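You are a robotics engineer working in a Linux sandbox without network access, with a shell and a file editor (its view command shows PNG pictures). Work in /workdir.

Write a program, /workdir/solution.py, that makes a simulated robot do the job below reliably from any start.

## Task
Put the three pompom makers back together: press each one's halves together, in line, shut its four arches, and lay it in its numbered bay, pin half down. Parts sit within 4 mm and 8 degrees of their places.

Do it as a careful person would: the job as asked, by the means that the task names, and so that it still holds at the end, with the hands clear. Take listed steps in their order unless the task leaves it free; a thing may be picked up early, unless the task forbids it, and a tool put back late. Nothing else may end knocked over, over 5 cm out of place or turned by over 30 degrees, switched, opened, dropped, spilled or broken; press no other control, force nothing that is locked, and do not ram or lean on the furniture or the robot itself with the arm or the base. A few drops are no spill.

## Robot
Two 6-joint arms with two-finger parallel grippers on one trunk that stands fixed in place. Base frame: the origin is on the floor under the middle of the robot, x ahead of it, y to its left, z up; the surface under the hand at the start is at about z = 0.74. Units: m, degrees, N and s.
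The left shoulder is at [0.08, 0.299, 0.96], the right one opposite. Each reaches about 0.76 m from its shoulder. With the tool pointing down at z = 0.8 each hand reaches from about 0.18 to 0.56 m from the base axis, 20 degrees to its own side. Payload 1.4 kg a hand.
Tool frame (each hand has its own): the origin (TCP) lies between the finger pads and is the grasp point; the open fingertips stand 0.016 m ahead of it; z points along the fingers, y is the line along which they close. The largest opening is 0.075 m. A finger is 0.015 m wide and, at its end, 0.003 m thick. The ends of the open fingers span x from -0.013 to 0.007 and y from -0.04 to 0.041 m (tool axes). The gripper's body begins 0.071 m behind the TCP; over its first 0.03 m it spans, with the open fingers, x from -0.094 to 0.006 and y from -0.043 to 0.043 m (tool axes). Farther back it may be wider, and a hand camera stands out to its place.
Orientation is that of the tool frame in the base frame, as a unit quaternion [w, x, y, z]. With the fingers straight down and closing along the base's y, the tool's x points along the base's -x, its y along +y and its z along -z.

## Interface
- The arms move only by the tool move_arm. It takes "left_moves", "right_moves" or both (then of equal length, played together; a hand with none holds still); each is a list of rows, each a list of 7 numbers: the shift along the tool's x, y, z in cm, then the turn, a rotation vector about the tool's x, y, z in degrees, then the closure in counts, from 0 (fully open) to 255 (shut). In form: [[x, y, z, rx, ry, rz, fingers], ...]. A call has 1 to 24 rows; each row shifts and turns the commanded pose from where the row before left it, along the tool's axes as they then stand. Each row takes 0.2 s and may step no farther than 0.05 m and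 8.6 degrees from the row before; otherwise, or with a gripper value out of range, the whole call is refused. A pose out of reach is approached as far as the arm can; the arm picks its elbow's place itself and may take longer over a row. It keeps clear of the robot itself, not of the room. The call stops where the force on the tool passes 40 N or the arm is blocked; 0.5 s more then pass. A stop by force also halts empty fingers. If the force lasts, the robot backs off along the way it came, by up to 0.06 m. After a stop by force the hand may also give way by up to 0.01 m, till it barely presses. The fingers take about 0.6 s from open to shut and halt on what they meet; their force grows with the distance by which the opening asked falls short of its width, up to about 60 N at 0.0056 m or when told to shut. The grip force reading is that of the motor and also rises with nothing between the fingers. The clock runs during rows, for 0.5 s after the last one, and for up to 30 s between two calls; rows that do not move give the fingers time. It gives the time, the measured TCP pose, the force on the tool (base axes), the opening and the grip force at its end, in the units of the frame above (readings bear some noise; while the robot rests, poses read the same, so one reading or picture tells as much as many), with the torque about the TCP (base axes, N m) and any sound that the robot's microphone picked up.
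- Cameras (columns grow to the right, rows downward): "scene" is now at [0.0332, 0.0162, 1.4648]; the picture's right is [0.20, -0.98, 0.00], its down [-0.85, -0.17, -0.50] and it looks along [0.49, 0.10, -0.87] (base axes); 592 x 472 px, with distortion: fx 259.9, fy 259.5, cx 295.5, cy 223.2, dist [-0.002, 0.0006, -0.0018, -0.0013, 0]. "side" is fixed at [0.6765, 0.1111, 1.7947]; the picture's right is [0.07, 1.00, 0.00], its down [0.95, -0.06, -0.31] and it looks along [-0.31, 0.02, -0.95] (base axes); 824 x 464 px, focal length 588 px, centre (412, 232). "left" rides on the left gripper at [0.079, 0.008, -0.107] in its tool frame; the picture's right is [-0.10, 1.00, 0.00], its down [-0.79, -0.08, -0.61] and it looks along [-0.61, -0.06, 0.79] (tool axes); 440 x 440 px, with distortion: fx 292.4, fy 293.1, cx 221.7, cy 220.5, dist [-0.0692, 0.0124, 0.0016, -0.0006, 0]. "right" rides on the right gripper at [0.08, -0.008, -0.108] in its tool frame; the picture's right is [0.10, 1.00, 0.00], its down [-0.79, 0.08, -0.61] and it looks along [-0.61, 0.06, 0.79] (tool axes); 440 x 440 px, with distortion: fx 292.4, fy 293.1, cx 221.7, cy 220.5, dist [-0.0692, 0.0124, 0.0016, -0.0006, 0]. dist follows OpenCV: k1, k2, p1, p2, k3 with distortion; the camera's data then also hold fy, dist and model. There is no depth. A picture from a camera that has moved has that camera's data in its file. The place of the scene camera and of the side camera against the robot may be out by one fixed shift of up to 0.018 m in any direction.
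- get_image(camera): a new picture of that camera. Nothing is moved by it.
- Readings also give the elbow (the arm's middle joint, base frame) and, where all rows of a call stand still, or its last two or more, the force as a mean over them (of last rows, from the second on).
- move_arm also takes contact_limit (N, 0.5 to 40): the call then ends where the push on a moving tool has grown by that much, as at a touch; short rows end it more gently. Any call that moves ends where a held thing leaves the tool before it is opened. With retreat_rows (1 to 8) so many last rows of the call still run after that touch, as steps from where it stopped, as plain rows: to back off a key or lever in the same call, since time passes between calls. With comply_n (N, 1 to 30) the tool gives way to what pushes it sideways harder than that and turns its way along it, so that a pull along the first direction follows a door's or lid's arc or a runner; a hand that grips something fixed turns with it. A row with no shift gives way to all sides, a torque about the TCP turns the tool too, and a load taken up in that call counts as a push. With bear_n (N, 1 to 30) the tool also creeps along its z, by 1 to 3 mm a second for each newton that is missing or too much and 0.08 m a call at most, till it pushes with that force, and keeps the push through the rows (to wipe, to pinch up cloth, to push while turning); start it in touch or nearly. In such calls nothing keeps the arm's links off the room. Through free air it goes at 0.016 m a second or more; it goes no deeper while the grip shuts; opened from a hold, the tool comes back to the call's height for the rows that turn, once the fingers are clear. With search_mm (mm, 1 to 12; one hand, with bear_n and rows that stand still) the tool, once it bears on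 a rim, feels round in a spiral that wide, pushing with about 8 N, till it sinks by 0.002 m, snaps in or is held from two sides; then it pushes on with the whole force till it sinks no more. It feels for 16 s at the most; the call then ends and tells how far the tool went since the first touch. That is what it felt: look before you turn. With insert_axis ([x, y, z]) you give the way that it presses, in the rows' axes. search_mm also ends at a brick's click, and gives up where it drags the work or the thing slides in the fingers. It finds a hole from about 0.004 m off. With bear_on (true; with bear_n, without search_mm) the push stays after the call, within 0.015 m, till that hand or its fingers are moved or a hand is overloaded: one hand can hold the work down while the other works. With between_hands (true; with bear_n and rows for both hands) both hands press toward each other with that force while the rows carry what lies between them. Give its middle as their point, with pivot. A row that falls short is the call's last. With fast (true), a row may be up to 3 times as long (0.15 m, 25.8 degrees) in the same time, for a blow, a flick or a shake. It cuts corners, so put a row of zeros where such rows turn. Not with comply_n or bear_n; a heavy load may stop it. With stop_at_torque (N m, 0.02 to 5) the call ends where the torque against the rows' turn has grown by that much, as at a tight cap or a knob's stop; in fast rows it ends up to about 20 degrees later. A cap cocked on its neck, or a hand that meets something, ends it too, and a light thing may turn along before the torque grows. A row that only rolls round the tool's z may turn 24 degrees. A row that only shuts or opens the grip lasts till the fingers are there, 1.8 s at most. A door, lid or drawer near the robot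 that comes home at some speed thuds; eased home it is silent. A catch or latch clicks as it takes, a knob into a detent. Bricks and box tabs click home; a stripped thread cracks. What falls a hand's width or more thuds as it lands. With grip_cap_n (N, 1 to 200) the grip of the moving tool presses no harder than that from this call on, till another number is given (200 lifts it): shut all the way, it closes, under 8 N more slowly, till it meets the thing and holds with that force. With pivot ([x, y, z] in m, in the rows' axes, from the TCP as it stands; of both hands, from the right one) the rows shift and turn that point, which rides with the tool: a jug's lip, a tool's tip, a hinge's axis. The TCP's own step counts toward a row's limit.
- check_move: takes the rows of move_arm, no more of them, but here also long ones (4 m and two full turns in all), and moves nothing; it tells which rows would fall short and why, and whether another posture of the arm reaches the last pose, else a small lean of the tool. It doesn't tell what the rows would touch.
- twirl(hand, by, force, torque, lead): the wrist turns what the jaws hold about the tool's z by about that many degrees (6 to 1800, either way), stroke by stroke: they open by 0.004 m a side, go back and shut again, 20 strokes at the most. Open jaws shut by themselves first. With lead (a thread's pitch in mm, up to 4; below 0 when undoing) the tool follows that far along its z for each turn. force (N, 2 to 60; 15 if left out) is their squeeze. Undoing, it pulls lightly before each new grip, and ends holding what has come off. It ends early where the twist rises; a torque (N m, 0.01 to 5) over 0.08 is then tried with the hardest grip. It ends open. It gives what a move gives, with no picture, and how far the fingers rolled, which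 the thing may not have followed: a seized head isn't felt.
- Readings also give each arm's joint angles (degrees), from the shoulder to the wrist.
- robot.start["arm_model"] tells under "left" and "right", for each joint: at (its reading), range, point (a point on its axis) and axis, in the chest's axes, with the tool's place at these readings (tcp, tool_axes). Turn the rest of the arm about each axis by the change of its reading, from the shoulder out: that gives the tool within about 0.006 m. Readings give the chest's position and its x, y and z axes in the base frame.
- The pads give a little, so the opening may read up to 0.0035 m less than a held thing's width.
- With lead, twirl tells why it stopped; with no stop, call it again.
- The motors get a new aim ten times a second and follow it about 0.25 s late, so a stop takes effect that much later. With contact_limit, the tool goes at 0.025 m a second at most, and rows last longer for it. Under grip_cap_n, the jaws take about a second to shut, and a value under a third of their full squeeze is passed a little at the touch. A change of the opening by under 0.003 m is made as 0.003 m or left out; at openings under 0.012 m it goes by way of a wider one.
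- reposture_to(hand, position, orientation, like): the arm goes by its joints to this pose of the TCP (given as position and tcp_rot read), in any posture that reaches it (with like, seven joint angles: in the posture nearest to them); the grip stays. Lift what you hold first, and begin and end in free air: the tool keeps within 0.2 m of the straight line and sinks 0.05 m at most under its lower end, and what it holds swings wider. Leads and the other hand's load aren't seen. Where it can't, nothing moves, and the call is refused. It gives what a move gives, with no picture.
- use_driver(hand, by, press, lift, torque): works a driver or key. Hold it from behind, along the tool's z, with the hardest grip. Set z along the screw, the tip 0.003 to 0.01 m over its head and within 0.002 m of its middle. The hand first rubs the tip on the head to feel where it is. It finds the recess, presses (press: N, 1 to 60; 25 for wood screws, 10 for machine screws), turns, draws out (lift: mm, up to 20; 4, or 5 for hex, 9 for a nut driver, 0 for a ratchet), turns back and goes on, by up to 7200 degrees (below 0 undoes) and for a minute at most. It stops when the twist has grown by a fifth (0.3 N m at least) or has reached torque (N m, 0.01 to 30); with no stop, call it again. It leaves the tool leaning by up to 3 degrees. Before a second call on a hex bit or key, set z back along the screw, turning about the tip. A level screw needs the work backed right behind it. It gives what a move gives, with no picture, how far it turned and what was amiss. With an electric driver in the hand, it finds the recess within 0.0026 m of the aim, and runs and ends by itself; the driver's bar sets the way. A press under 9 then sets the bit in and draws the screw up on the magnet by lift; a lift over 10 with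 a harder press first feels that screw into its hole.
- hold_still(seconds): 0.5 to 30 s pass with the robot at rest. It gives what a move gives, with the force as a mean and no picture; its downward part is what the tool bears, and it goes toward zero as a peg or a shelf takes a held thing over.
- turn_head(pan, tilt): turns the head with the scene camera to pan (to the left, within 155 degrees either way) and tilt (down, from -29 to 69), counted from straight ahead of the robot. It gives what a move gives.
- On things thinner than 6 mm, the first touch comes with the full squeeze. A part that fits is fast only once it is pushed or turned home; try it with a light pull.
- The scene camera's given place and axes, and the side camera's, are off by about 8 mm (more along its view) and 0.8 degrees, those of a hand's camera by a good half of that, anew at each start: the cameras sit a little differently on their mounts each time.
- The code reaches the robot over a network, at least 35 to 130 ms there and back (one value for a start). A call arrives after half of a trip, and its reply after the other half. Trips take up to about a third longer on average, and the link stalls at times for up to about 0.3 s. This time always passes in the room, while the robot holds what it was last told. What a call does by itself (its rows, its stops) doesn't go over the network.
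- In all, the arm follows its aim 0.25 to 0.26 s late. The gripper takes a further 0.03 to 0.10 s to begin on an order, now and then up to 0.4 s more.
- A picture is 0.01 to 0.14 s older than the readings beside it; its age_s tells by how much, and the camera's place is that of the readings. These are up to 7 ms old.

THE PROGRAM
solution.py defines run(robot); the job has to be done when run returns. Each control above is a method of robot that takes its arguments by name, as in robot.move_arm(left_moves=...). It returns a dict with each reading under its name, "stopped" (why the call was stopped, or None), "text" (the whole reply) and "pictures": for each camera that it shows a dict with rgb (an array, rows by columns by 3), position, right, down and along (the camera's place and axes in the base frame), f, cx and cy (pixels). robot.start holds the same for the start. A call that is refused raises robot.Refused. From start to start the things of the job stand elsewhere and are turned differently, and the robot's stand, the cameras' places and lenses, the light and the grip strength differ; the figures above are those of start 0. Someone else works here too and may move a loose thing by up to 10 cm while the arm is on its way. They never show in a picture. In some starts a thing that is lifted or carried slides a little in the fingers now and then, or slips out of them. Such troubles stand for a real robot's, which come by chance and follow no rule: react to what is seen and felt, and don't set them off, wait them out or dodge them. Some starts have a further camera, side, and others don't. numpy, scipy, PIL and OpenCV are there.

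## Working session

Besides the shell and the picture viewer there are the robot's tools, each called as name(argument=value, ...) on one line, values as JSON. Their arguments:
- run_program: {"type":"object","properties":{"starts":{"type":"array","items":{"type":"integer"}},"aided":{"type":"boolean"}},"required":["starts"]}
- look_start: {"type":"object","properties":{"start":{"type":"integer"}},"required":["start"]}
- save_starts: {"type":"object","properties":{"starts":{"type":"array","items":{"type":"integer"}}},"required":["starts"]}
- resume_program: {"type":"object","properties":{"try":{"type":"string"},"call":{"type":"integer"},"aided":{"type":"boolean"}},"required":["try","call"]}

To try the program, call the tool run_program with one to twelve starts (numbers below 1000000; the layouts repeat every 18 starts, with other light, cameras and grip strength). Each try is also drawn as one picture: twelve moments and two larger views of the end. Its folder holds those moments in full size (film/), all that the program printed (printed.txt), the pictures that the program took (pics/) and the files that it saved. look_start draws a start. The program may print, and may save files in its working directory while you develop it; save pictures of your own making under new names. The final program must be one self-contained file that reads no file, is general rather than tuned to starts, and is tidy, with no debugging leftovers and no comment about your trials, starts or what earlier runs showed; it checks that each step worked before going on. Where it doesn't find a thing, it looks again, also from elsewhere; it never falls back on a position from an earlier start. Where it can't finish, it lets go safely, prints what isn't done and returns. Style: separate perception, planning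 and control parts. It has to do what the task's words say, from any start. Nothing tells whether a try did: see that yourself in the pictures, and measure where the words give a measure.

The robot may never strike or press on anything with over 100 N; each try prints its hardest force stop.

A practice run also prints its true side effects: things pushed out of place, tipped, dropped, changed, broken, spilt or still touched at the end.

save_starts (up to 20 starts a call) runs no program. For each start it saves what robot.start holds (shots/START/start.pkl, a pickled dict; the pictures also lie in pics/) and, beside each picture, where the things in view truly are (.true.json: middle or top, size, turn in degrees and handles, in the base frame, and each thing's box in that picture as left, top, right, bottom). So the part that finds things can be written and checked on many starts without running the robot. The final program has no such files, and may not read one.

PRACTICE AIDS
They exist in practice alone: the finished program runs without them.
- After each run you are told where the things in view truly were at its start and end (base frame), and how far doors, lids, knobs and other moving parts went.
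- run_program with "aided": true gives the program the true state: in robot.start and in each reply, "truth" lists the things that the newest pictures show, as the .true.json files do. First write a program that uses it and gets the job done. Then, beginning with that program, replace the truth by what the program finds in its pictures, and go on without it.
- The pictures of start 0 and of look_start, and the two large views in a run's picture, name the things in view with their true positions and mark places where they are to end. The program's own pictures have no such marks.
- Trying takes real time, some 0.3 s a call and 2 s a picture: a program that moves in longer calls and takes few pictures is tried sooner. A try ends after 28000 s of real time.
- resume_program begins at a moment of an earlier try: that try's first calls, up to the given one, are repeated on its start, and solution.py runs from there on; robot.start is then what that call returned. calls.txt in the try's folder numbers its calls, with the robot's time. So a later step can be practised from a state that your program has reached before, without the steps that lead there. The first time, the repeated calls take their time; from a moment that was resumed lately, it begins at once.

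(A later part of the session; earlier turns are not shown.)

```bash
cd /workdir; cat src/3_find.py
```

```text
# =============================================================================================
# Perception: finding things by their colour and outline
# =============================================================================================

CELL = 2 * MM
YAW_STEP = 5 * DEG
ARCH_COLOUR = {38: "white", 48: "teal", 58: "blue"}


def colours_in(view):
    """How far each pixel has each colour; off the board, white and grey tell nothing."""
    green, blue, light = np.moveaxis(view.traits, 2, 0)
    colours = {"blue": ramp(blue, 0.35, 0.7), "wood": ramp(blue, -0.05, -0.14)}
    colours["teal"] = ramp(green, 0.4, 0.75) * (1 - colours["blue"])
    dull = 1 - colours["blue"] - colours["teal"]
    plain = ramp(green + blue + 0.2 * light.clip(0), 0.1, 0.3) * dull * view.board
    return colours | {"white": plain * ramp(light, -0.05, 0.3), "grey": plain * ramp(light, 0.3, 0.05), "plain": plain,
                      "brown": ramp(green + blue + 0.2 * light.clip(0), 0.12, 0.05) * view.board, "table": dull * (1 - view.board)}


def rectangle(x, y, half_x, half_y):
    return np.array([[[x - half_x, y - half_y], [x + half_x, y - half_y], [x + half_x, y + half_y], [x - half_x, y + half_y]]])


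def stencil(outlines, yaw, reach):
    """The area of these flat polygons, turned by yaw, on a grid of cells around their origin."""
    cells = int(reach / CELL)
    mask = np.zeros((2 * cells + 1, 2 * cells + 1), np.uint8)
    for outline in (outlines @ rotation((0, 0, yaw))[:2, :2].T / CELL + cells)[..., ::-1]:
        cv2.fillConvexPoly(mask, np.int32(outline * 16), 1, shift=4)
    return mask


def contrast_kernel(mask):
    """Mean inside the mask's edge less the mean in a band around it."""
    away, within = (cv2.distanceTransform(area, cv2.DIST_L2, 3) for area in (1 - mask, mask))
    inside, band = (within > 0) & (within < 12), (away > 1.5) & (away < 6)
    return np.float32(inside / inside.sum() - band / band.sum())


def response(evidence, kernel):
    return cv2.filter2D(evidence, -1, kernel, borderType=cv2.BORDER_CONSTANT)


def peaks(score, count):
    score = score.copy()
    for _ in range(count):
        cell = np.unravel_index(np.argmax(score), score.shape)
        yield float(score[cell]), cell
        cv2.circle(score, (int(cell[1]), int(cell[0])), int(0.025 / CELL), -9, -1)


@lru_cache(None)
def part_kernels(size):
    """Kernels for the hub at each yaw and for an arch, about its hinge, at each direction."""
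    mesh = part_mesh(size, "pin")
    upward = np.cross(mesh.faces[:, 1] - mesh.faces[:, 0], mesh.faces[:, 2] - mesh.faces[:, 0])[:, 2] > 1e-10
    hub, arch = mesh.faces[upward & (mesh.link == 0), :, :2], mesh.faces[upward & (mesh.link == 1), :, :2] - mesh.hinges[0, :2]
    reach = hinge_reach(size)
    return ([contrast_kernel(stencil(hub, yaw, reach + 0.02)) for yaw in np.arange(0, np.pi, YAW_STEP)],
            [contrast_kernel(stencil(arch, yaw, 2 * reach + 0.025)) for yaw in np.arange(0, 2 * np.pi, YAW_STEP)])


def grid(low, high, height):
    xs, ys = (np.arange(a, b, CELL) for a, b in zip(low, high))
    return np.stack(np.meshgrid(xs, ys, [height], indexing="ij"), -1)[:, :, 0]


def laid_flat(view, layers, points):
    """Layers of the view at a grid of points, and how sharply each point is seen (0 for not at all)."""
    pixels, depth = view.project(points)
    pixels = np.float32(pixels.clip(-9, 9999))
    softening = max(0.3, 0.4 * CELL * view.focal[0] / max(np.median(depth), 0.3))
    seen = np.uint8(cv2.remap(view.usable * view.clear_of_fingers, pixels, None, cv2.INTER_NEAREST) * (depth > 0.02))
    sharpness = ramp(cv2.distanceTransform(seen, cv2.DIST_L2, 3), 1, 20) * np.maximum(depth, 0.02) ** -3.0
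    return [cv2.remap(blur(layer, softening), pixels, None, cv2.INTER_LINEAR) for layer in layers], np.float32(sharpness)


def find_board(view):
    """Score and pose of the brown work board."""
    points = grid((0.1, -0.85), (0.9, 0.85), BOARD_TOP)
    (redness,), sharpness = laid_flat(view, [redness_of(view.traits)], points)
    brown = ramp(redness, *np.percentile(redness[sharpness > 0], (30, 90))) * (sharpness > 0)
    found = []
    for yaw in np.arange(-10, 11, 2) * DEG:
        (score, cell), = peaks(response(brown, contrast_kernel(stencil(rectangle(0, 0, *BOARD_HALF), yaw, 0.49))), 1)
        found.append((score, level(*points[cell], yaw)))
    return max(found, key=lambda entry: entry[0])


class TopView:
    """Views laid flat at some height and merged, as evidence for each colour; known faces are left out."""

    def __init__(self, views, board, height, known=np.zeros((0, 3, 3))):
        self.points = grid(board[:2, 3] - BOARD_HALF - 0.14, board[:2, 3] + BOARD_HALF + 0.14, BOARD_TOP + height)
        self.known, self.off_limits = known, ~on_board(board, self.points, -0.035)
        names, total, self.sharpness = ("white", "teal", "blue", "grey", "wood"), 0, {}
        for view in views:
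            colours, unknown = colours_in(view), 1 - view.silhouette(known, 3)
            layers, self.sharpness[view] = laid_flat(view, [colours[name] * unknown for name in names], self.points)
            total = total + np.array(layers) * self.sharpness[view] ** 4
        self.colours = dict(zip(names, total / (sum(sharpness ** 4 for sharpness in self.sharpness.values()) + 1e-6)))

    def rule_out_behind(self, holder):
        local = apply(inverse(holder), self.points)
        self.off_limits |= (local[..., 0] > HOLDER_HALF[0] - 0.02) & (np.abs(local[..., 1]) < HOLDER_HALF[1] + 0.01)

    def best_views(self, body):
        cells = np.rint((body.faces()[::20, 0, :2] - self.points[0, 0, :2]) / CELL).astype(int)
        cells = tuple(cells.clip(0, np.subtract(self.points.shape[:2], 1)).T)
        merit = {view: np.mean(sharpness[cells] ** 0.2) for view, sharpness in self.sharpness.items()}
        return sorted((view for view in merit if merit[view] >= 0.7 * max(merit.values())), key=merit.get, reverse=True)

    def find_parts(self, size, count, openings=(WIDE_OPEN,)):
        """The best places for a half or a maker: (score, x, y, yaw, arch angles)."""
        hubs, arches = part_kernels(size)
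        margin = int(hinge_reach(size) / CELL) + 2
        arches = [np.pad(response(self.colours[ARCH_COLOUR[size]], kernel), margin) for kernel in arches]
        rows, columns = self.points.shape[:2]

        def swings(index, end, cells=np.s_[:, :]):
            row, column = np.rint(polar(hinge_reach(size) / CELL, index * YAW_STEP + end * np.pi)).astype(int) + margin
            directions = np.rint(index + (np.array(openings) + end * np.pi) / YAW_STEP).astype(int) % len(arches)
            return np.array([arches[d][row:row + rows, column:column + columns][cells] for d in directions])

        scores = []
        for index, kernel in enumerate(hubs):
            hub, arms = response(self.colours["grey"], kernel), swings(index, 0).max(0) + swings(index, 1).max(0)
            scores.append((hub + arms + np.minimum(hub, arms)) / 4)
        found = []
        for score, cell in peaks(np.max(scores, 0) - self.off_limits, count):
            index = int(np.argmax([layer[cell] for layer in scores]))
            angles = [openings[np.argmax(swings(index, end, cell))] for end in (0, 1)]
            found.append((score, *self.points[cell][:2], index * YAW_STEP, angles))
        return found

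    def find_holder(self):
        """The likeliest pose of the holder, by its wood and its three labels."""
        shapes = [("wood", rectangle(0, 0, *HOLDER_HALF), 1 / 2)]
        shapes += [(ARCH_COLOUR[size], rectangle(-0.0565, BAY_PLACE[size][1], 0.009, 0.018), 1 / 6) for size in SIZES]
        found = []
        for yaw in np.arange(-60 * DEG, 61 * DEG, YAW_STEP):
            (score, cell), = peaks(sum(weight * response(self.colours[colour], contrast_kernel(stencil(outline, yaw, 0.145)))
                                       for colour, outline, weight in shapes) - self.off_limits, 1)
            found.append((score, level(*self.points[cell][:2], BOARD_TOP, yaw)))
        return max(found, key=lambda entry: entry[0])[1]


# =============================================================================================
# Perception: telling what a thing is
# =============================================================================================

ANY_OPENING = tuple(np.arange(0, 171, 10) * DEG)


@dataclass
class Sighting:
    name: tuple
    view: View
    fit: Fit


class ColourEvidence:
    """Where a view shows the colour of one size's arches, and where what they lie on; other things' faces are left out."""

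    def __init__(self, view, size, others):
        colours, colour = colours_in(view), ARCH_COLOUR[size]
        self.view, self.weight = view, view.usable * view.clear_of_fingers * (1 - view.silhouette(others, 3))
        self.alike = colours["plain"] + colours["table"] if colour == "white" else colours[colour]
        self.grey = colours["plain"] + colours["table"] - ramp(view.traits[..., 2], 0.25, 0.5)
        self.vote = ((self.alike - colours["brown"] - colours["table"]) * self.weight).ravel()

    def bears_out(self, body):
        """Whether the hub is grey and the arches have their colour."""
        faces, arches = body.faces(), body.mesh.link > 0
        hub = self.view.silhouette(faces[~arches]) * self.weight
        rest = self.view.silhouette(faces[arches]) * self.weight * (1 - hub)
        return np.average(self.grey, weights=hub + 1e-6) > 0.4 and np.average(self.alike, weights=rest + 1e-6) > 0.2

    def hides_wood(self, body):
        """Whether what should stand out of the holder is any less red than the holder."""
        faces = body.faces()
        shown = self.view.silhouette(faces[faces[..., 2].min(1) > BOARD_TOP + HOLDER_TOP + 2 * MM]) * self.weight
        return shown.any() and np.average(redness_of(self.view.traits), weights=shown) < 0.03

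    def likeliest_angles(self, body):
        """The angles at which the arches best cover their colour, found for one end after the other."""
        def area(faces, chosen):
            return self.view.silhouette(faces[chosen]).ravel() > 0

        angles, swung = body.angles.copy(), [Body(body.mesh, body.pose, 0 * body.angles + angle).faces() for angle in ANY_OPENING]
        liking = np.r_[0.15, 0.03, np.zeros(len(swung) - 2), 0.04]      # for as it is, shut and wide open
        for end in (0, 1):
            faces, links = Body(body.mesh, body.pose, angles).faces(), np.arange(end, len(angles), 2) + 1
            areas = np.array([[area(option, body.mesh.link == link) for option in (faces, *swung)] for link in links])
            shown = np.flatnonzero(areas.any((0, 1)) & ~area(faces, ~np.isin(body.mesh.link, links)))
            (lower, upper), vote = np.float32(areas[..., shown])[[0, -1]], self.vote[shown]
            score = ((lower @ vote)[:, None] + upper @ vote - (lower * vote) @ upper.T) / (lower.sum(1).max() + 1)
            score += liking[:, None] + liking + np.eye(len(liking)) * (9 if len(links) == 1 else 0.03)
            for link, choice in zip(links, np.unravel_index(np.argmax(score), score.shape)):
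                angles[link - 1] = (body.angles[link - 1], *ANY_OPENING)[choice]
        return angles

    def corrected(self, fit):
        """The fit, made anew if an arch stands quite elsewhere."""
        angles = self.likeliest_angles(fit.body) if fit.agreement > 0.5 else fit.body.angles
        if np.abs(angles - fit.body.angles).max() < 12 * DEG:
            return fit
        guess = Body(fit.body.mesh, fit.body.pose, angles)
        anew, = best_fits(self.view, [guess], [freedom(guess, 6 * MM, 6 * MM, 0.04, swing=0.1)], (NEAR_BY_COLOUR, NEAR_BY_SHADE))
        return anew if anew.agreement > fit.agreement - 0.02 else fit


def convincing(fit, name, tracked=False):
    """Whether a fit can be trusted; less will do for a thing that was only just measured."""
    return fit.agreement > (0.4 if name == HOLDER else 0.5 if tracked else 0.62)


def sight(top, name, guess, holder=None, **limits):
    """A sighting of the named thing close to a guess, on the board or in a holder, or None; in doubt, a second view is asked."""
    sightings = []
    for view in top.best_views(guess)[:2]:
        try:
            schedules = [NEAR_BY_SHADE, NEAR_BY_COLOUR] + [WIDE_BY_COLOUR] * (name == HOLDER)
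            fit, = best_fits(view, [guess], [freedom(guess, **limits)], schedules, [holder] if holder else [], 0.86)
            evidence = name != HOLDER and ColourEvidence(view, name[0], top.known)
            fit = evidence.corrected(fit) if evidence and not holder else fit
        except Setback:
            continue
        sunk = abs(fit.body.change_from(guess)[2]) > 1.2 * limits["rise"] + 2 * MM
        shows = not evidence or (evidence.hides_wood if holder else evidence.bears_out)(fit.body)
        if convincing(fit, name) and shows and not sunk:
            sightings.append(Sighting(name, view, fit))
        if sightings and fit.agreement > 0.8 or fit.agreement < 0.5:
            break
    return best_of(sightings)


def best_of(sightings):
    return max(filter(None, sightings), key=lambda sighting: sighting.fit.agreement, default=None)


def recognise_parts(top, size, kinds, openings, taken):
    """At each likely place that is not taken, the kind of part that fits best."""
    for score, x, y, yaw, angles in top.find_parts(size, 6, openings):
        guesses = {kind: Body(part_mesh(size, kind), level(x, y, BOARD_TOP + REST[kind], yaw), angles * (1 + (kind == "maker")))
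                   for kind in kinds}
        if score > 0.14 and all(np.hypot(x - place[0, 3], y - place[1, 3]) > 0.03 for place in taken):
            yield best_of(sight(top, (size, kind), guess, slide=0.01, rise=0.008, tilt=0.05, swing=0.08) for kind, guess in guesses.items())
```

```bash
cd /workdir; sed -n 1,52p src/2_fit.py; cat src/4_calib.py
```

```text
# =============================================================================================
# Perception: fitting shapes to a picture
# =============================================================================================

OPPONENT = np.float32([[0.33, 0.33, 0.33], [1, 0, -1], [-0.5, 1, -0.5]])

# Schedules of a fit, stage by stage: pixel size, iterations, and whether light and shade count beside colour.
NEAR_BY_COLOUR = ((3, 6, False), (2, 4, False), (1, 10, True))
WIDE_BY_COLOUR = ((6, 6, False),) + NEAR_BY_COLOUR
FAR_BY_COLOUR = ((10, 6, False),) + WIDE_BY_COLOUR
NEAR_BY_SHADE = ((3, 4, True), (2, 3, True), (1, 10, True))
WIDE_BY_SHADE = ((6, 6, True), (3, 6, True), (2, 4, True), (1, 10, True))


def blur(image, sigma):
    return cv2.GaussianBlur(image, (0, 0), sigma)


def colour_traits(rgb):
    """Greenness, blueness and lightness; a change of light shifts them alike for all colours."""
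    log = np.log(rgb + 8)
    return np.stack([log[..., 1] - log[..., 0], log[..., 2] - log[..., 1], log.mean(-1)], -1)


def redness_of(traits):
    return -traits[..., 0] - traits[..., 1]


def filled_in(image, known, reach):
    """The image as carried over from its known pixels to all others."""
    known = known[..., None]
    return ((blur(image * known, reach) + 0.003 * blur(image * known, 10) + 1e-6 * image.mean((0, 1)))
            / (blur(known, reach) + 0.003 * blur(known, 10) + 1e-6)[..., None])


def camera_pose(picture):
    u, _, v = np.linalg.svd(np.array([picture["right"], picture["down"], picture["along"]], float).T)
    return pose(picture["position"], u @ v)


class View:
    """An undistorted picture with its camera and the pixels that are of use."""

    def __init__(self, picture, camera):
        self.camera = camera
        self.focal = np.array([picture["f"], picture.get("fy", picture["f"])])
        self.centre = np.array([picture["cx"], picture["cy"]])
        lens = np.array([[self.focal[0], 0, self.centre[0]], [0, self.focal[1], self.centre[1]], [0, 0, 1]])
        self.size = np.array(picture["rgb"].shape[1::-1])
        maps = cv2.initUndistortRectifyMap(lens, np.array(picture.get("dist", [0] * 5), float), None, lens,
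                                           tuple(self.size), cv2.CV_32FC1)

# =============================================================================================
# Calibration: where the hands and their cameras truly are
# =============================================================================================

MOVING_JOINTS = [0, 1, 3, 4, 5, 6]
ELBOW, LEAST_BEND = 2, 31 * DEG         # a straighter elbow follows its commands poorly
EASY_POSTURE = np.array([0, 20, 90, 60, 90, 0]) * DEG


class ArmModel:
    """Kinematics of one arm, as read and as corrected by the errors estimated so far."""

    OFFSETS, GAINS, BASE, CAMERA = slice(0, 6), slice(6, 12), slice(12, 18), slice(18, 24)
    SPREAD = np.r_[np.array([1.5, 2, 2, 4, 2.5, 2.5]) * DEG, [0.002, 0.008, 0.008, 0.01, 0.005, 0.003],
                   [0.015] * 3, [0.5 * DEG] * 3, [0.005] * 3, [0.5 * DEG] * 3]

    def __init__(self, start, side):
        model = start["arm_model"][side]
        chest = pose(start["chest position"], np.array(start["chest axes"]).T)
        self.rest = np.array(model["at"])[MOVING_JOINTS] * DEG
        self.limits = np.array(model["range"])[MOVING_JOINTS] * DEG
        self.limits[ELBOW, 0] = LEAST_BEND
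        self.points = apply(chest, np.array(model["point"])[MOVING_JOINTS])
        self.axes = np.array(model["axis"])[MOVING_JOINTS] @ chest[:3, :3].T
        self.axes /= np.linalg.norm(self.axes, axis=1)[:, None]
        self.tool_at_rest = chest @ pose(model["tcp"], Rotation.from_matrix(np.array(model["tool_axes"]).T).as_matrix())
        self.twists = np.zeros((6, 4, 4))
        self.twists[:, :3, :3], self.twists[:, :3, 3] = np.cross(np.eye(3), self.axes[:, None]), np.cross(self.points, self.axes)
        self.errors = np.zeros(len(self.SPREAD))
        self.given_mount = inverse(self.tool(self.rest, False)) @ camera_pose(start["pictures"][side])

    def forward(self, joints, true=True):
        """Pose of the tool and its rates of change with the joints, for one posture or many."""
        errors = self.errors * true
        swings = (joints - self.rest + errors[self.OFFSETS] + errors[self.GAINS] * (joints - EASY_POSTURE))[..., None, None]
        steps = np.eye(4) + np.sin(swings) * self.twists + (1 - np.cos(swings)) * (self.twists @ self.twists)
        links = [displaced(pose(self.points[0]), errors[self.BASE]) @ pose(-self.points[0])]
        for joint in range(6):
            links.append(links[-1] @ steps[..., joint, :, :])
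        tool, links = links[-1] @ self.tool_at_rest, np.stack(links[1:], -3)
        axes = (links[..., :3, :3] @ self.axes[..., None])[..., 0]
        levers = tool[..., None, :3, 3] - (links[..., :3, :3] @ self.points[..., None])[..., 0] - links[..., :3, 3]
        return tool, np.concatenate([np.cross(axes, levers), axes], -1).swapaxes(-1, -2)

    def tool(self, joints, true=True):
        return self.forward(joints, true)[0]

    def solve(self, goals, seeds, within=2e-5, rounds=25):
        """Joints for many tool poses, and which of them are reached."""
        joints, pending = np.array(seeds, float), np.arange(len(goals))
        for _ in range(rounds):
            if not len(pending):
                break
            tools, rates = self.forward(joints[pending])
            errors = difference(tools, goals[pending])
            far = np.abs(errors).max(1) > within
            pending, rates, errors = pending[far], rates[far], errors[far, :, None]
            steps = np.linalg.solve(rates.swapaxes(1, 2) @ rates + 1e-5 * np.eye(6), rates.swapaxes(1, 2) @ errors)[..., 0]
            steps *= np.minimum(1, 0.5 / np.abs(steps).max(1, keepdims=True))
            joints[pending] = np.clip(joints[pending] + steps, *self.limits.T)
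        return joints, ~np.isin(np.arange(len(goals)), pending)

    def posture(self, goals):
        """A first guess of the joints for these tool poses."""
        outward = goals[:, :2, 3] - 0.2 * goals[:, :2, 2] - self.points[0, :2]
        bearing = np.arctan2(outward[:, 1], outward[:, 0])
        seeds = np.tile(EASY_POSTURE, (len(goals), 1))
        seeds[:, 0] = bearing * self.axes[0, 2]
        seeds[:, 5] = wrap(bearing - heading_of(goals)) * (self.axes[5] @ self.tool_at_rest[:3, 2])
        return seeds

    def reach(self, goal, seed=None):
        """Joints for one tool pose."""
        joints, reached = self.solve(goal[None], self.posture(goal[None]) if seed is None else [seed])
        if not reached[0]:
            raise Setback("a place is out of reach")
        return joints[0]

    def ease(self, joints):
        """How far the joints are from their limits."""
        return np.minimum(joints - self.limits[:, 0], self.limits[:, 1] - joints).min(-1)

    def mount(self):
        return displaced(self.given_mount, self.errors[self.CAMERA])

    def camera(self, joints):
        return self.tool(joints) @ self.mount()

    def sensitivity(self, joints, point):
        """How a point fixed to the camera shifts and turns with each error."""
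        def about(centre):
            return np.block([[np.eye(3), np.cross(np.eye(3), point - centre).T], [np.zeros((3, 3)), np.eye(3)]])

        tool, rates = self.forward(joints)
        rates = about(tool[:3, 3]) @ rates
        return np.c_[rates, rates * (joints - EASY_POSTURE), about(self.points[0]),
                     about(apply(tool, self.mount()[:3, 3])) @ np.kron(np.eye(2), tool[:3, :3])]


@dataclass(eq=False)
class Landmark:
    """The level pose of a thing for as long as it lies still."""
    pose: np.ndarray


@dataclass
class Record:
    """A sighting of a landmark; whitening scales its misfit by its noise, the three parts that tell of the level first."""
    arm: ArmModel
    joints: np.ndarray
    in_camera: np.ndarray
    landmark: Landmark
    whitening: np.ndarray


class Calibration:
    """Fits both arms' errors to the latest sightings of things that lie level on the board; stray sightings count little."""

    PLAY = np.r_[1.2 * MM, 1.2 * MM, 0.8 * MM, [0.45 * DEG] * 3]
    LEVEL_FIRST, FREE = [2, 3, 4, 0, 1, 5], [0, 1, 5]
    MEMORY = 80

    def __init__(self, arms):
        self.arms, self.landmarks, self.records, self.tips = list(arms), {}, [], {}

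    def forget(self, name):
        self.landmarks.pop(name, None)

    def see_fingers(self, arm, tip_in_camera):
        """Takes in where the camera sees the point between the fingertips."""
        self.tips[arm] = tip_in_camera

    def see_lying(self, arm, joints, name, in_camera, fit, height):
        """Takes in a sighting of a thing that should lie level with its origin at this height."""
        seen = arm.camera(joints) @ in_camera
        place, known = level(*seen[:2, 3], height, yaw_of(seen)), self.landmarks.get(name)
        if not known or distance(known.pose, place) > 0.08 or abs(wrap(yaw_of(known.pose) - yaw_of(place))) > 20 * DEG:
            self.landmarks[name] = Landmark(place)
        ray = np.r_[(seen - arm.camera(joints))[:3, 3], 0, 0, 0]
        noise = 4 * fit.covariance[:6, :6] + np.diag(self.PLAY ** 2) + np.outer(ray, ray) * 0.005 ** 2
        noise *= np.interp(fit.agreement, (0.6, 0.85), (3, 1)) ** 2
        order = np.eye(6)[self.LEVEL_FIRST]
        whitening = np.linalg.solve(np.linalg.cholesky(order @ noise @ order.T), order)
        self.records = self.records[1 - self.MEMORY:] + [Record(arm, joints, in_camera, self.landmarks[name], whitening)]

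    def _slot(self, arm):
        return self.arms.index(arm) * len(arm.SPREAD) + np.arange(len(arm.SPREAD))

    def _firm_equations(self, count):
        """Misfits and their rates of change for what is never in doubt: errors are small, and the fingertips are on the tool."""
        spread = np.tile(ArmModel.SPREAD, len(self.arms))
        misfits, rates = [np.concatenate([arm.errors for arm in self.arms]) / spread], [np.eye(len(spread), count) / spread[:, None]]
        for arm, tip in self.tips.items():
            mount, rate = arm.mount(), np.zeros((3, count))
            rate[:, self._slot(arm)[arm.CAMERA]] = np.c_[np.eye(3), np.cross(np.eye(3), mount[:3, :3] @ tip).T]
            misfits.append((apply(mount, tip) - (0, 0, TIP)) / (0.4 * MM))
            rates.append(rate / (0.4 * MM))
        return np.concatenate(misfits), np.concatenate(rates)

    def _sighting_equations(self, slots, count):
        misfits, rates = np.zeros((len(self.records), 6)), np.zeros((len(self.records), 6, count))
        for record, misfit, rate in zip(self.records, misfits, rates):
            seen = record.arm.camera(record.joints) @ record.in_camera
            misfit[:] = record.whitening @ difference(record.landmark.pose, seen)
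            rate[:, self._slot(record.arm)] = record.whitening @ record.arm.sensitivity(record.joints, seen[:3, 3])
            rate[:, slots[record.landmark]] = -record.whitening[:, self.FREE]
        return misfits, rates

    def solve(self):
        """Least squares, reweighted first mildly and then sharply against sightings that disagree; the latest count most."""
        landmarks, first = dict.fromkeys(record.landmark for record in self.records), len(self.arms) * len(ArmModel.SPREAD)
        slots = {landmark: first + 3 * index + np.arange(3) for index, landmark in enumerate(landmarks)}
        count, freshness = first + 3 * len(slots), 0.5 + 0.5 * 0.8 ** np.arange(len(self.records))[::-1, None]
        weights = np.ones((len(self.records), 6))
        for sharpness in (0.5, 1):
            firm, firm_rates = self._firm_equations(count)
            misfits, rates = self._sighting_equations(slots, count)
            for _ in range(10):
                roots = np.sqrt(weights * freshness)
                rows = np.r_[firm_rates, (rates * roots[..., None]).reshape(-1, count)]
                change = -np.linalg.solve(rows.T @ rows, rows.T @ np.r_[firm, (misfits * roots).ravel()])
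                left = np.cumsum((misfits + rates @ change) ** 2, 1)[:, [2, 2, 2, 5, 5, 5]]
                weights = (1 + left / 9) ** -sharpness
            for arm in self.arms:
                arm.errors = arm.errors + change[self._slot(arm)]
            for landmark, slot in slots.items():
                landmark.pose = displaced(landmark.pose, change[slot] @ np.eye(6)[self.FREE])
```

```bash
cd /workdir; cat src/5_control.py src/7_scene.py
```

```text
# =============================================================================================
# Control: one arm with its gripper and camera
# =============================================================================================

SIDES = {"left": 1, "right": -1}
OWN_GRIPPER = np.r_[box_corners((7,), (-100, 100), (-47, -80)), box_corners((-40,), (-100, 100), (-77, -80))]
FINGER_HULL = np.r_[box_corners((-5.5, 8.5), (0, 2.5), (16,)), box_corners((-52, 11), (0, 19), (-50,))]
BODY_HULLS = (np.r_[box_corners((-52, 11), (-25, 25), (-50,)), box_corners((-95, 11), (-50, 50), (-71, -200))],
              box_corners((0, 100), (-30, 30), (-90, -140)))


def finger_hulls(gap):
    return [(FINGER_HULL + (0, gap / 2, 0)) * (1, side, 1) for side in (1, -1)]


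class HandView(View):
    """A picture of a hand's camera, with the hand's own body and the other hand left out."""

    def __init__(self, hand, picture):
        super().__init__(picture, hand.arm.camera(hand.joints))
        self.arm, self.joints, self.gap = hand.arm, hand.joints, hand.gap
        self.hide(apply(hand.pose, OWN_GRIPPER))
        for hull in finger_hulls(hand.gap):
            self.hide(apply(hand.pose, hull), self.clear_of_fingers)
        for hull in (*finger_hulls(hand.partner.gap), *BODY_HULLS):
            self.hide(apply(hand.partner.pose, hull))
        self.follow_calibration()

    def follow_calibration(self):
        self.camera = self.arm.camera(self.joints)
        self.fingers = [Body(finger_mesh(self.gap), self.arm.tool(self.joints))]


@dataclass
class Load:
    """A part in the fingers: its body in the tool frame, its width, and a pose of the tool at which it can be put down."""
    name: tuple
    body: Body
    width: float
    rest: np.ndarray


class Hand:
    """Brings the tool to true poses in spite of soft joints and friction."""

    FRICTION = np.array([0.27, 0.7, 0.43, 0.4, 0.33, 0.42]) * DEG       # how far each joint trails its command
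    STIFFNESS = np.array([80, 80, 80, 10, 10, 10])                      # N m per radian
    STILL = 0.05 * DEG
    NUDGING = [2, 3, 4]                                                 # joints with short levers

    def __init__(self, robot, side):
        self.robot, self.side, self.sign = robot, side, SIDES[side]
        self.arm = ArmModel(robot.start, side)
        self.joints, self.lead = self.arm.rest, np.zeros(6)             # the command is joints + lead
        self.closure, self.heard, self.load, self.partner = 0, "", None, None
        self.home = shift(0.23, 0.46 * self.sign, 0.95) @ tool_down(0.6 * self.sign)
        self._read(robot.start)

    @property
    def pose(self):
        return self.arm.tool(self.joints)

    @property
    def parked(self):
        return distance(self.pose, self.home) < 0.06

    @property
    def carried(self):
        return self.load.body.at(self.pose @ self.load.body.pose)

    def holding_at(self, place):
        """The tool pose that has the load at this place."""
        return place @ inverse(self.load.body.pose)

    def _read(self, reply):
        """Takes the joint readings, refined by the position reading."""
        def reading(name):
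            return np.array(reply[f"{self.side}_{name}"])

        joints = reading("joint angles")[MOVING_JOINTS] * DEG
        tool, rates = self.arm.forward(joints, False)
        joints += np.linalg.pinv(rates[:3]) @ (reading("position") - tool[:3, 3])
        self.lead, self.joints = self.lead - (joints - self.joints), joints
        self.gap = float(reading("finger_gap"))

    def _in_rows(self, commands):
        """The commands, with more in between where a step is too long for one row."""
        rows = [self.joints + self.lead]
        for command in commands:
            step = difference(*self.arm.tool(np.array([rows[-1], command]), False))
            count = int(max(np.linalg.norm(step[:3]) / 0.045, np.linalg.norm(step[3:]) / (8 * DEG))) + 1
            rows += list(np.linspace(rows[-1], command, count + 1)[1:])
        return rows[1:]

    def _send(self, commands, **options):
        """Commands these joint angles, row by row."""
        commands = self._in_rows(commands)
        for first in range(0, len(commands), 24):
            part = np.array([self.joints + self.lead, *commands[first:first + 24]])
            poses = self.arm.tool(part, False)
            steps = np.linalg.inv(poses[:-1]) @ poses[1:]
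            rows = [[*row, self.closure] for row in np.c_[steps[:, :3, 3] * 100, rotation_vector(steps) / DEG].tolist()]
            try:
                reply = self.robot.move_arm(**{self.side + "_moves": rows}, **options)
            except self.robot.Refused as refusal:
                raise Setback(f"the {self.side} hand's move was refused: {refusal}") from refusal
            self.lead = part[-1] - self.joints
            self._read(reply)
            self.partner._read(reply)
            self.heard = reply["text"].partition("heard:")[2].partition("\n")[0]
            fell_short = f"{self.side} hand out of reach" in reply["text"] and np.ptp(part, axis=0).max() > 2 * DEG
            trouble = reply["stopped"] or fell_short and "out of reach"
            if trouble:
                self.lead = np.zeros(6)
            if reply["stopped"]:
                self.partner.lead = np.zeros(6)
            if self.load and self.gap < self.load.width - 4 * MM:
                self.load, trouble = None, "the part slipped out"
            if trouble:
                raise Setback(f"the {self.side} hand was stopped: {trouble}")

    def _track(self, goals, step):
        """Joint angles along straight lines through the goals."""
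        track, here = [self.joints], self.pose
        for goal in goals:
            change = difference(here, goal)
            count = int(max(np.linalg.norm(change[:3]) / step, np.linalg.norm(change[3:]) / (6 * DEG))) + 1
            for share in np.arange(1, count + 1) / count:
                track.append(self.arm.reach(displaced(here, change * share), track[-1]))
            here = goal
        return track

    def _unwinding(self):
        """Commands that take the strain out of joints that press on something."""
        wound = self.lead - np.clip(self.lead, -2 * self.FRICTION, 2 * self.FRICTION)
        return [self.joints + self.lead - wound * share for share in (0.5, 1) if wound.any()]

    def _drive(self, track, touching=False):
        """Follows the track, leading each joint that has to move by its friction."""
        lead, commands, anchor = np.clip(self.lead, -self.FRICTION / 2, self.FRICTION / 2), [], track[0]
        for joints in track[1:]:
            moving = np.abs(joints - anchor) > self.STILL
            lead = np.where(moving, self.FRICTION * np.clip((joints - anchor) / (2 * self.STILL), -1, 1), lead)
            anchor = np.where(moving, joints, anchor)
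            commands.append(joints + lead)
        self._send(self._unwinding() + commands)
        if not touching:
            trust = np.interp(np.abs(self.joints - track[0]) / DEG, (0.1, 0.2, 2, 10), (0, 0.3, 0.3, 0.8))
            self.lead = np.clip(self.lead + trust * (lead - self.lead), -1.25 * self.FRICTION, 1.25 * self.FRICTION)

    def move(self, *goals, step=0.02, touching=False):
        """Moves along straight lines; touching says that the tool may end up held back by something."""
        self._drive(self._track(goals, step), touching)

    def nudge(self, goal, within=1 * MM, slack=1.0, tries=4):
        """Corrects a small error of position, as far as small turns of the joints can; in height, slack times as much will do."""
        weight = np.array([1, 1, 1 / slack])
        for _ in range(tries):
            tool, rates = self.arm.forward(self.joints)
            error, rates = (goal - tool)[:3, 3] * weight, rates[:3, self.NUDGING] * weight[:, None]
            turns = np.linalg.solve(rates.T @ rates + 0.04 ** 2 * np.eye(3), rates.T @ error)
            if np.linalg.norm(rates @ turns) < within:
                return
            self._drive([self.joints, self.joints + 0.9 * turns @ np.eye(6)[self.NUDGING]])

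    def go(self, goal):
        """Swings through free air to a pose, the tool's point on a straight line where the arm allows."""
        start, target = self.pose, self.arm.reach(goal)
        count = int(max(distance(start, goal) / 0.03, np.abs(target - self.joints).sum() / (9 * DEG),
                        np.linalg.norm(difference(start, goal)[3:]) / (5 * DEG))) + 1
        shares = np.r_[np.arange(count), count - 0.5, count - 0.15, count][:, None] / count
        between = self.joints + (target - self.joints) * shares
        poses = self.arm.tool(between)
        poses[:, :3, 3] = start[:3, 3] + (goal - start)[:3, 3] * shares
        straight, reached = self.arm.solve(poses, between)
        self._drive(straight if reached.all() else between)

    def park(self):
        if not self.parked:
            self.go(self.home)

    def bear_down(self, force, point=(0, 0, TIP), rows=4):
        """Winds the soft joints up so that this point of the tool bears down on what it touches."""
        tool, rates = self.arm.forward(self.joints)
        lead = rates.T @ np.r_[0, 0, -force, np.cross(tool[:3, :3] @ point, (0, 0, -force))] / self.STIFFNESS
        self._send([self.joints + self.lead + (lead - self.lead) * share for share in np.arange(1, rows + 1) / rows])

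    def open(self, gap=MAX_GAP):
        closure, self.load = round(255 * (1 - min(gap / MAX_GAP, 1))), None
        if closure != self.closure:
            self._send(self._unwinding())
            self.closure = closure
            self._send([self.joints + self.lead])

    def shut(self, force):
        if self.closure != 255:
            self.closure = 255
            self._send([self.joints + self.lead] * 3, grip_cap_n=force)

    def view(self):
        return HandView(self, self.robot.get_image(camera=self.side)["pictures"][self.side])


# =============================================================================================
# Perception: the scene as last seen
# =============================================================================================

FIRM = 0.003                    # freedom of an arch that nothing has touched


def freedom_in_grip(body, slide=3 * MM):
    return freedom(body, slide, slide, slide / 0.05, slide / 0.05, FIRM)


def bay_offset(holder, maker, size):
    """Shift and turn of a maker from its place in the holder."""
    return difference(bay_pose(holder, size), maker.facing(yaw_of(holder)).pose)


class Scene:
    """The board and the things on it; every sighting also improves the calibration."""

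    def __init__(self, hands):
        self.board, self.things, self.joined = None, {}, set()
        self.calibration = Calibration(hand.arm for hand in hands)

    def see_fingers(self, hand):
        view = hand.view()
        guess = view.fingers.pop()
        fit, = fit_bodies(view, [guess], freedoms=[freedom(guess, 6 * MM, 6 * MM, 0.3 * DEG, 0.3 * DEG)])
        self.calibration.see_fingers(hand.arm, apply(inverse(view.camera) @ fit.body.pose, (0, 0, TIP)))
        self.calibration.solve()

    def see_board(self, picture):
        score, board = find_board(View(picture, camera_pose(picture)))
        self.board = board if score > 0.25 else None

    def look(self, hand):
        view = hand.view()
        view.mark_board(self.board)
        return view

    def put(self, name, body):
        """Sets where a thing is; what lies in the holder goes along with it."""
        if name == HOLDER:
            for other in company(self.things, HOLDER) if HOLDER in self.things else ():
                self.things[other] = self.things[other].at(body.pose @ inverse(self.things[HOLDER].pose) @ self.things[other].pose)
            body = Body(holder_mesh(), body.pose)
        self.things[name] = body

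    def remove(self, name):
        self.calibration.forget(name)
        return self.things.pop(name, None)

    def note(self, *sightings):
        """Things that lie on the bare board tell how the camera truly stands."""
        in_camera = []
        for sighting in sightings:
            name, body = sighting.name, sighting.fit.body
            self.put(name, body.facing(yaw_of(self.things[name].pose)) if name in self.things else body)
            in_camera.append(inverse(sighting.view.camera) @ self.things[name].pose)
        for sighting, seen in zip(sightings, in_camera):
            name, view = sighting.name, sighting.view
            if name == HOLDER or on_board(self.board, self.things[name].pose[:3, 3]) and not company(self.things, name):
                self.calibration.see_lying(view.arm, view.joints, name, seen, sighting.fit, BOARD_TOP + REST[name[1]])
        self.calibration.solve()
        for sighting, seen in zip(sightings, in_camera):
            sighting.view.follow_calibration()
            self.put(sighting.name, self.things[sighting.name].at(sighting.view.camera @ seen))

    def search_holder(self, view):
        top, known = TopView([view], self.board, 0.012), [laden_holder(self.things)] if HOLDER in self.things else []
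        guesses = known + [Body(known[0].mesh if known else holder_mesh(), top.find_holder())]
        sighting = best_of(sight(top, HOLDER, guess, slide=0.03, rise=0.03) for guess in guesses)
        if sighting and sighting.fit.agreement > 0.6:
            self.note(sighting)
            return True
        return False

    def search_parts(self, views):
        """Finds all parts anew in views of the whole board, the most striking colours first."""
        holder = self.things[HOLDER]
        taken, known = [], holder.faces()[np.isin(holder.mesh.material, list(LABEL.values()))]
        for size in reversed(SIZES):
            for view in views:
                view.follow_calibration()
            top = TopView(views, self.board, 0.026 if size in self.joined else 0.012, known)
            top.rule_out_behind(self.things[HOLDER].pose)
            found = self._search_size(top, size, taken)
            for kind in {"pin", "socket", "maker"} - set(found):
                self.remove((size, kind))
            self.note(*found.values())
            taken += [sighting.fit.body.pose for sighting in found.values()]
            known = np.concatenate([known, *(sighting.fit.body.faces() for sighting in found.values())])
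            if "maker" not in found and len(found) == 2:
                self.joined.discard(size)
            elif "maker" in found and size not in self.joined:
                self.split(size)

    def _search_size(self, top, size, taken):
        """A maker or its two halves: where they were, or else wherever they show."""
        def complete():
            return any(all(kind in found and found[kind].fit.agreement > 0.8 for kind in kinds) for kinds in (("maker",), halves))

        halves, found = ("pin", "socket"), {}
        expected = ("maker",) if size in self.joined else halves
        if size in self.joined:
            in_its_bay = Body(part_mesh(size, "maker"), bay_pose(self.things[HOLDER].pose, size), np.zeros(4))
            self.things.setdefault((size, "maker"), in_its_bay)
        for name in {(size, kind) for kind in expected} & set(self.things):
            if HOLDER in company(self.things, name):
                sighting = sight(top, name, self.things[name], laden_holder(self.things, name),
                                 slide=3 * MM, rise=2 * MM, tilt=0.03, spin=0.05, swing=0.02)
                if sighting:
                    return {name[1]: sighting}
            else:
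                guess = self.things[name].at(raised(self.things[name].pose, BOARD_TOP + REST[name[1]] - self.things[name].pose[2, 3]))
                if sighting := sight(top, name, guess, slide=0.01, rise=0.008, tilt=0.05, swing=0.05):
                    found[name[1]] = sighting
        for kinds, openings in ((expected, (0, WIDE_OPEN)), (("maker", *halves), ANY_OPENING)):
            if not complete():
                for sighting in filter(None, recognise_parts(top, size, kinds, openings, taken)):
                    rivals = [kind for kind, other in found.items() if kind == sighting.name[1] or overlap(other.fit.body, sighting.fit.body)]
                    if best_of([*map(found.get, rivals), sighting]) is sighting:
                        found = {kind: other for kind, other in found.items() if kind not in rivals} | {sighting.name[1]: sighting}
                    if complete():
                        break
        if all(kind in found for kind in halves):
            return {kind: found[kind] for kind in halves}
        return {"maker": found["maker"]} if "maker" in found else found

    def split(self, size):
        """Counts a maker as two halves that only lie on each other."""
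        maker = self.remove((size, "maker"))
        self.joined.discard(size)
        for kind, angles in zip(("pin", "socket"), maker.angles.reshape(2, 2)):
            self.things[size, kind] = Body(part_mesh(size, kind), maker.pose, angles)

    def _look_at(self, hand, name):
        """A view and the bodies that have to be fitted to see this thing, itself first; others in the holder are left out."""
        view, names = self.look(hand), [name] + company(self.things, name) * (name != HOLDER)
        for other in set(company(self.things, HOLDER)) - set(names) if HOLDER in names else ():
            in_front = view.silhouette(hand.carried.faces(), 9) if hand.load else 0
            view.usable *= 1 - view.silhouette(self.things[other].faces(), 13) * (1 - in_front)
        return view, {name: self.things[name] for name in names}

    def locate(self, hand, name, reach=0.015, swing=0.05):
        """Measures a thing that should be within about this reach of where it was last seen."""
        view, group = self._look_at(hand, name)
        guesses, freedoms = list(group.values()), [freedom(body, reach, reach / 3, 0.04, swing=swing) for body in group.values()]
        if hand.load:
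            guesses.append(hand.carried)
            freedoms.append(freedom_in_grip(hand.carried))
        fits = best_fits(view, guesses, freedoms, [WIDE_BY_COLOUR, NEAR_BY_SHADE] + [FAR_BY_COLOUR] * (len(group) == 1))
        if len(fits) == 1 and name != HOLDER:
            others = np.concatenate([body.faces() for other, body in self.things.items() if other != name])
            fits = [ColourEvidence(view, name[0], others).corrected(fits[0])]
        change = fits[0].body.change_from(guesses[0])
        if not convincing(fits[0], name) or np.linalg.norm(change[:2]) > 0.025 or abs(change[5]) > 20 * DEG:
            self.calibration.forget(name)
            raise Setback(f"the {title(name)} is not where it was")
        if hand.load and convincing(fits[-1], hand.load.name):
            hand.load.body = fits[-1].body.at(inverse(hand.pose) @ fits[-1].body.pose)
        self.note(*reversed([Sighting(other, view, fit) for other, fit in zip(group, fits)]))
        return self.things[name]

    def see_load(self, hand):
        """Measures how the part sits in the fingers."""
        view, freedoms = self.look(hand), [freedom_in_grip(hand.carried, 5 * MM)]
        fit, = best_fits(view, [hand.carried], freedoms, (NEAR_BY_SHADE, NEAR_BY_COLOUR, WIDE_BY_COLOUR))
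        if not convincing(fit, hand.load.name, tracked=True):
            raise Setback(f"the {title(hand.load.name)} is not in the fingers as it should be")
        hand.load.body = fit.body.at(inverse(hand.pose) @ fit.body.pose)

    def still_lies(self, hand, pin):
        """Whether the pin half shows on the board, beside where it would hang if it had come along with the socket half."""
        view, guess = self.look(hand), self.things[pin]
        view.usable *= view.clear_of_fingers * (1 - view.silhouette(joined(pin[0], guess, hand.carried).faces(), 9))
        try:
            fit, = fit_bodies(view, [guess], (), NEAR_BY_SHADE, [freedom(guess, 5 * MM, 2 * MM, 0.02, 0.05, FIRM)])
        except Setback:
            return False
        return convincing(fit, pin)

    def see_over(self, hand, base):
        """Measures the load and the half-hidden thing close under it in one picture; gives the place of that thing."""
        (view, _), lower = self._look_at(hand, base), self.things[base].at(levelled(self.things[base].pose))

        def fit_both(slide):
            freedoms = [freedom(lower, 3 * MM, 0.4 * MM, 0.005, 0.015, FIRM), freedom_in_grip(hand.carried, slide)]
            return fit_bodies(view, [lower, hand.carried], (), NEAR_BY_SHADE, freedoms)

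        as_held, after_slide = fit_both(0.3 * MM), fit_both(4 * MM)
        below, held = after_slide if after_slide[1].agreement > as_held[1].agreement + 0.03 else as_held
        if not (convincing(below, base, tracked=True) and convincing(held, hand.load.name, tracked=True)):
            raise Setback(f"the {title(hand.load.name)} is not over the {title(base)}")
        hand.load.body = held.body.at(inverse(hand.pose) @ held.body.pose)
        return levelled(below.body.pose)
```

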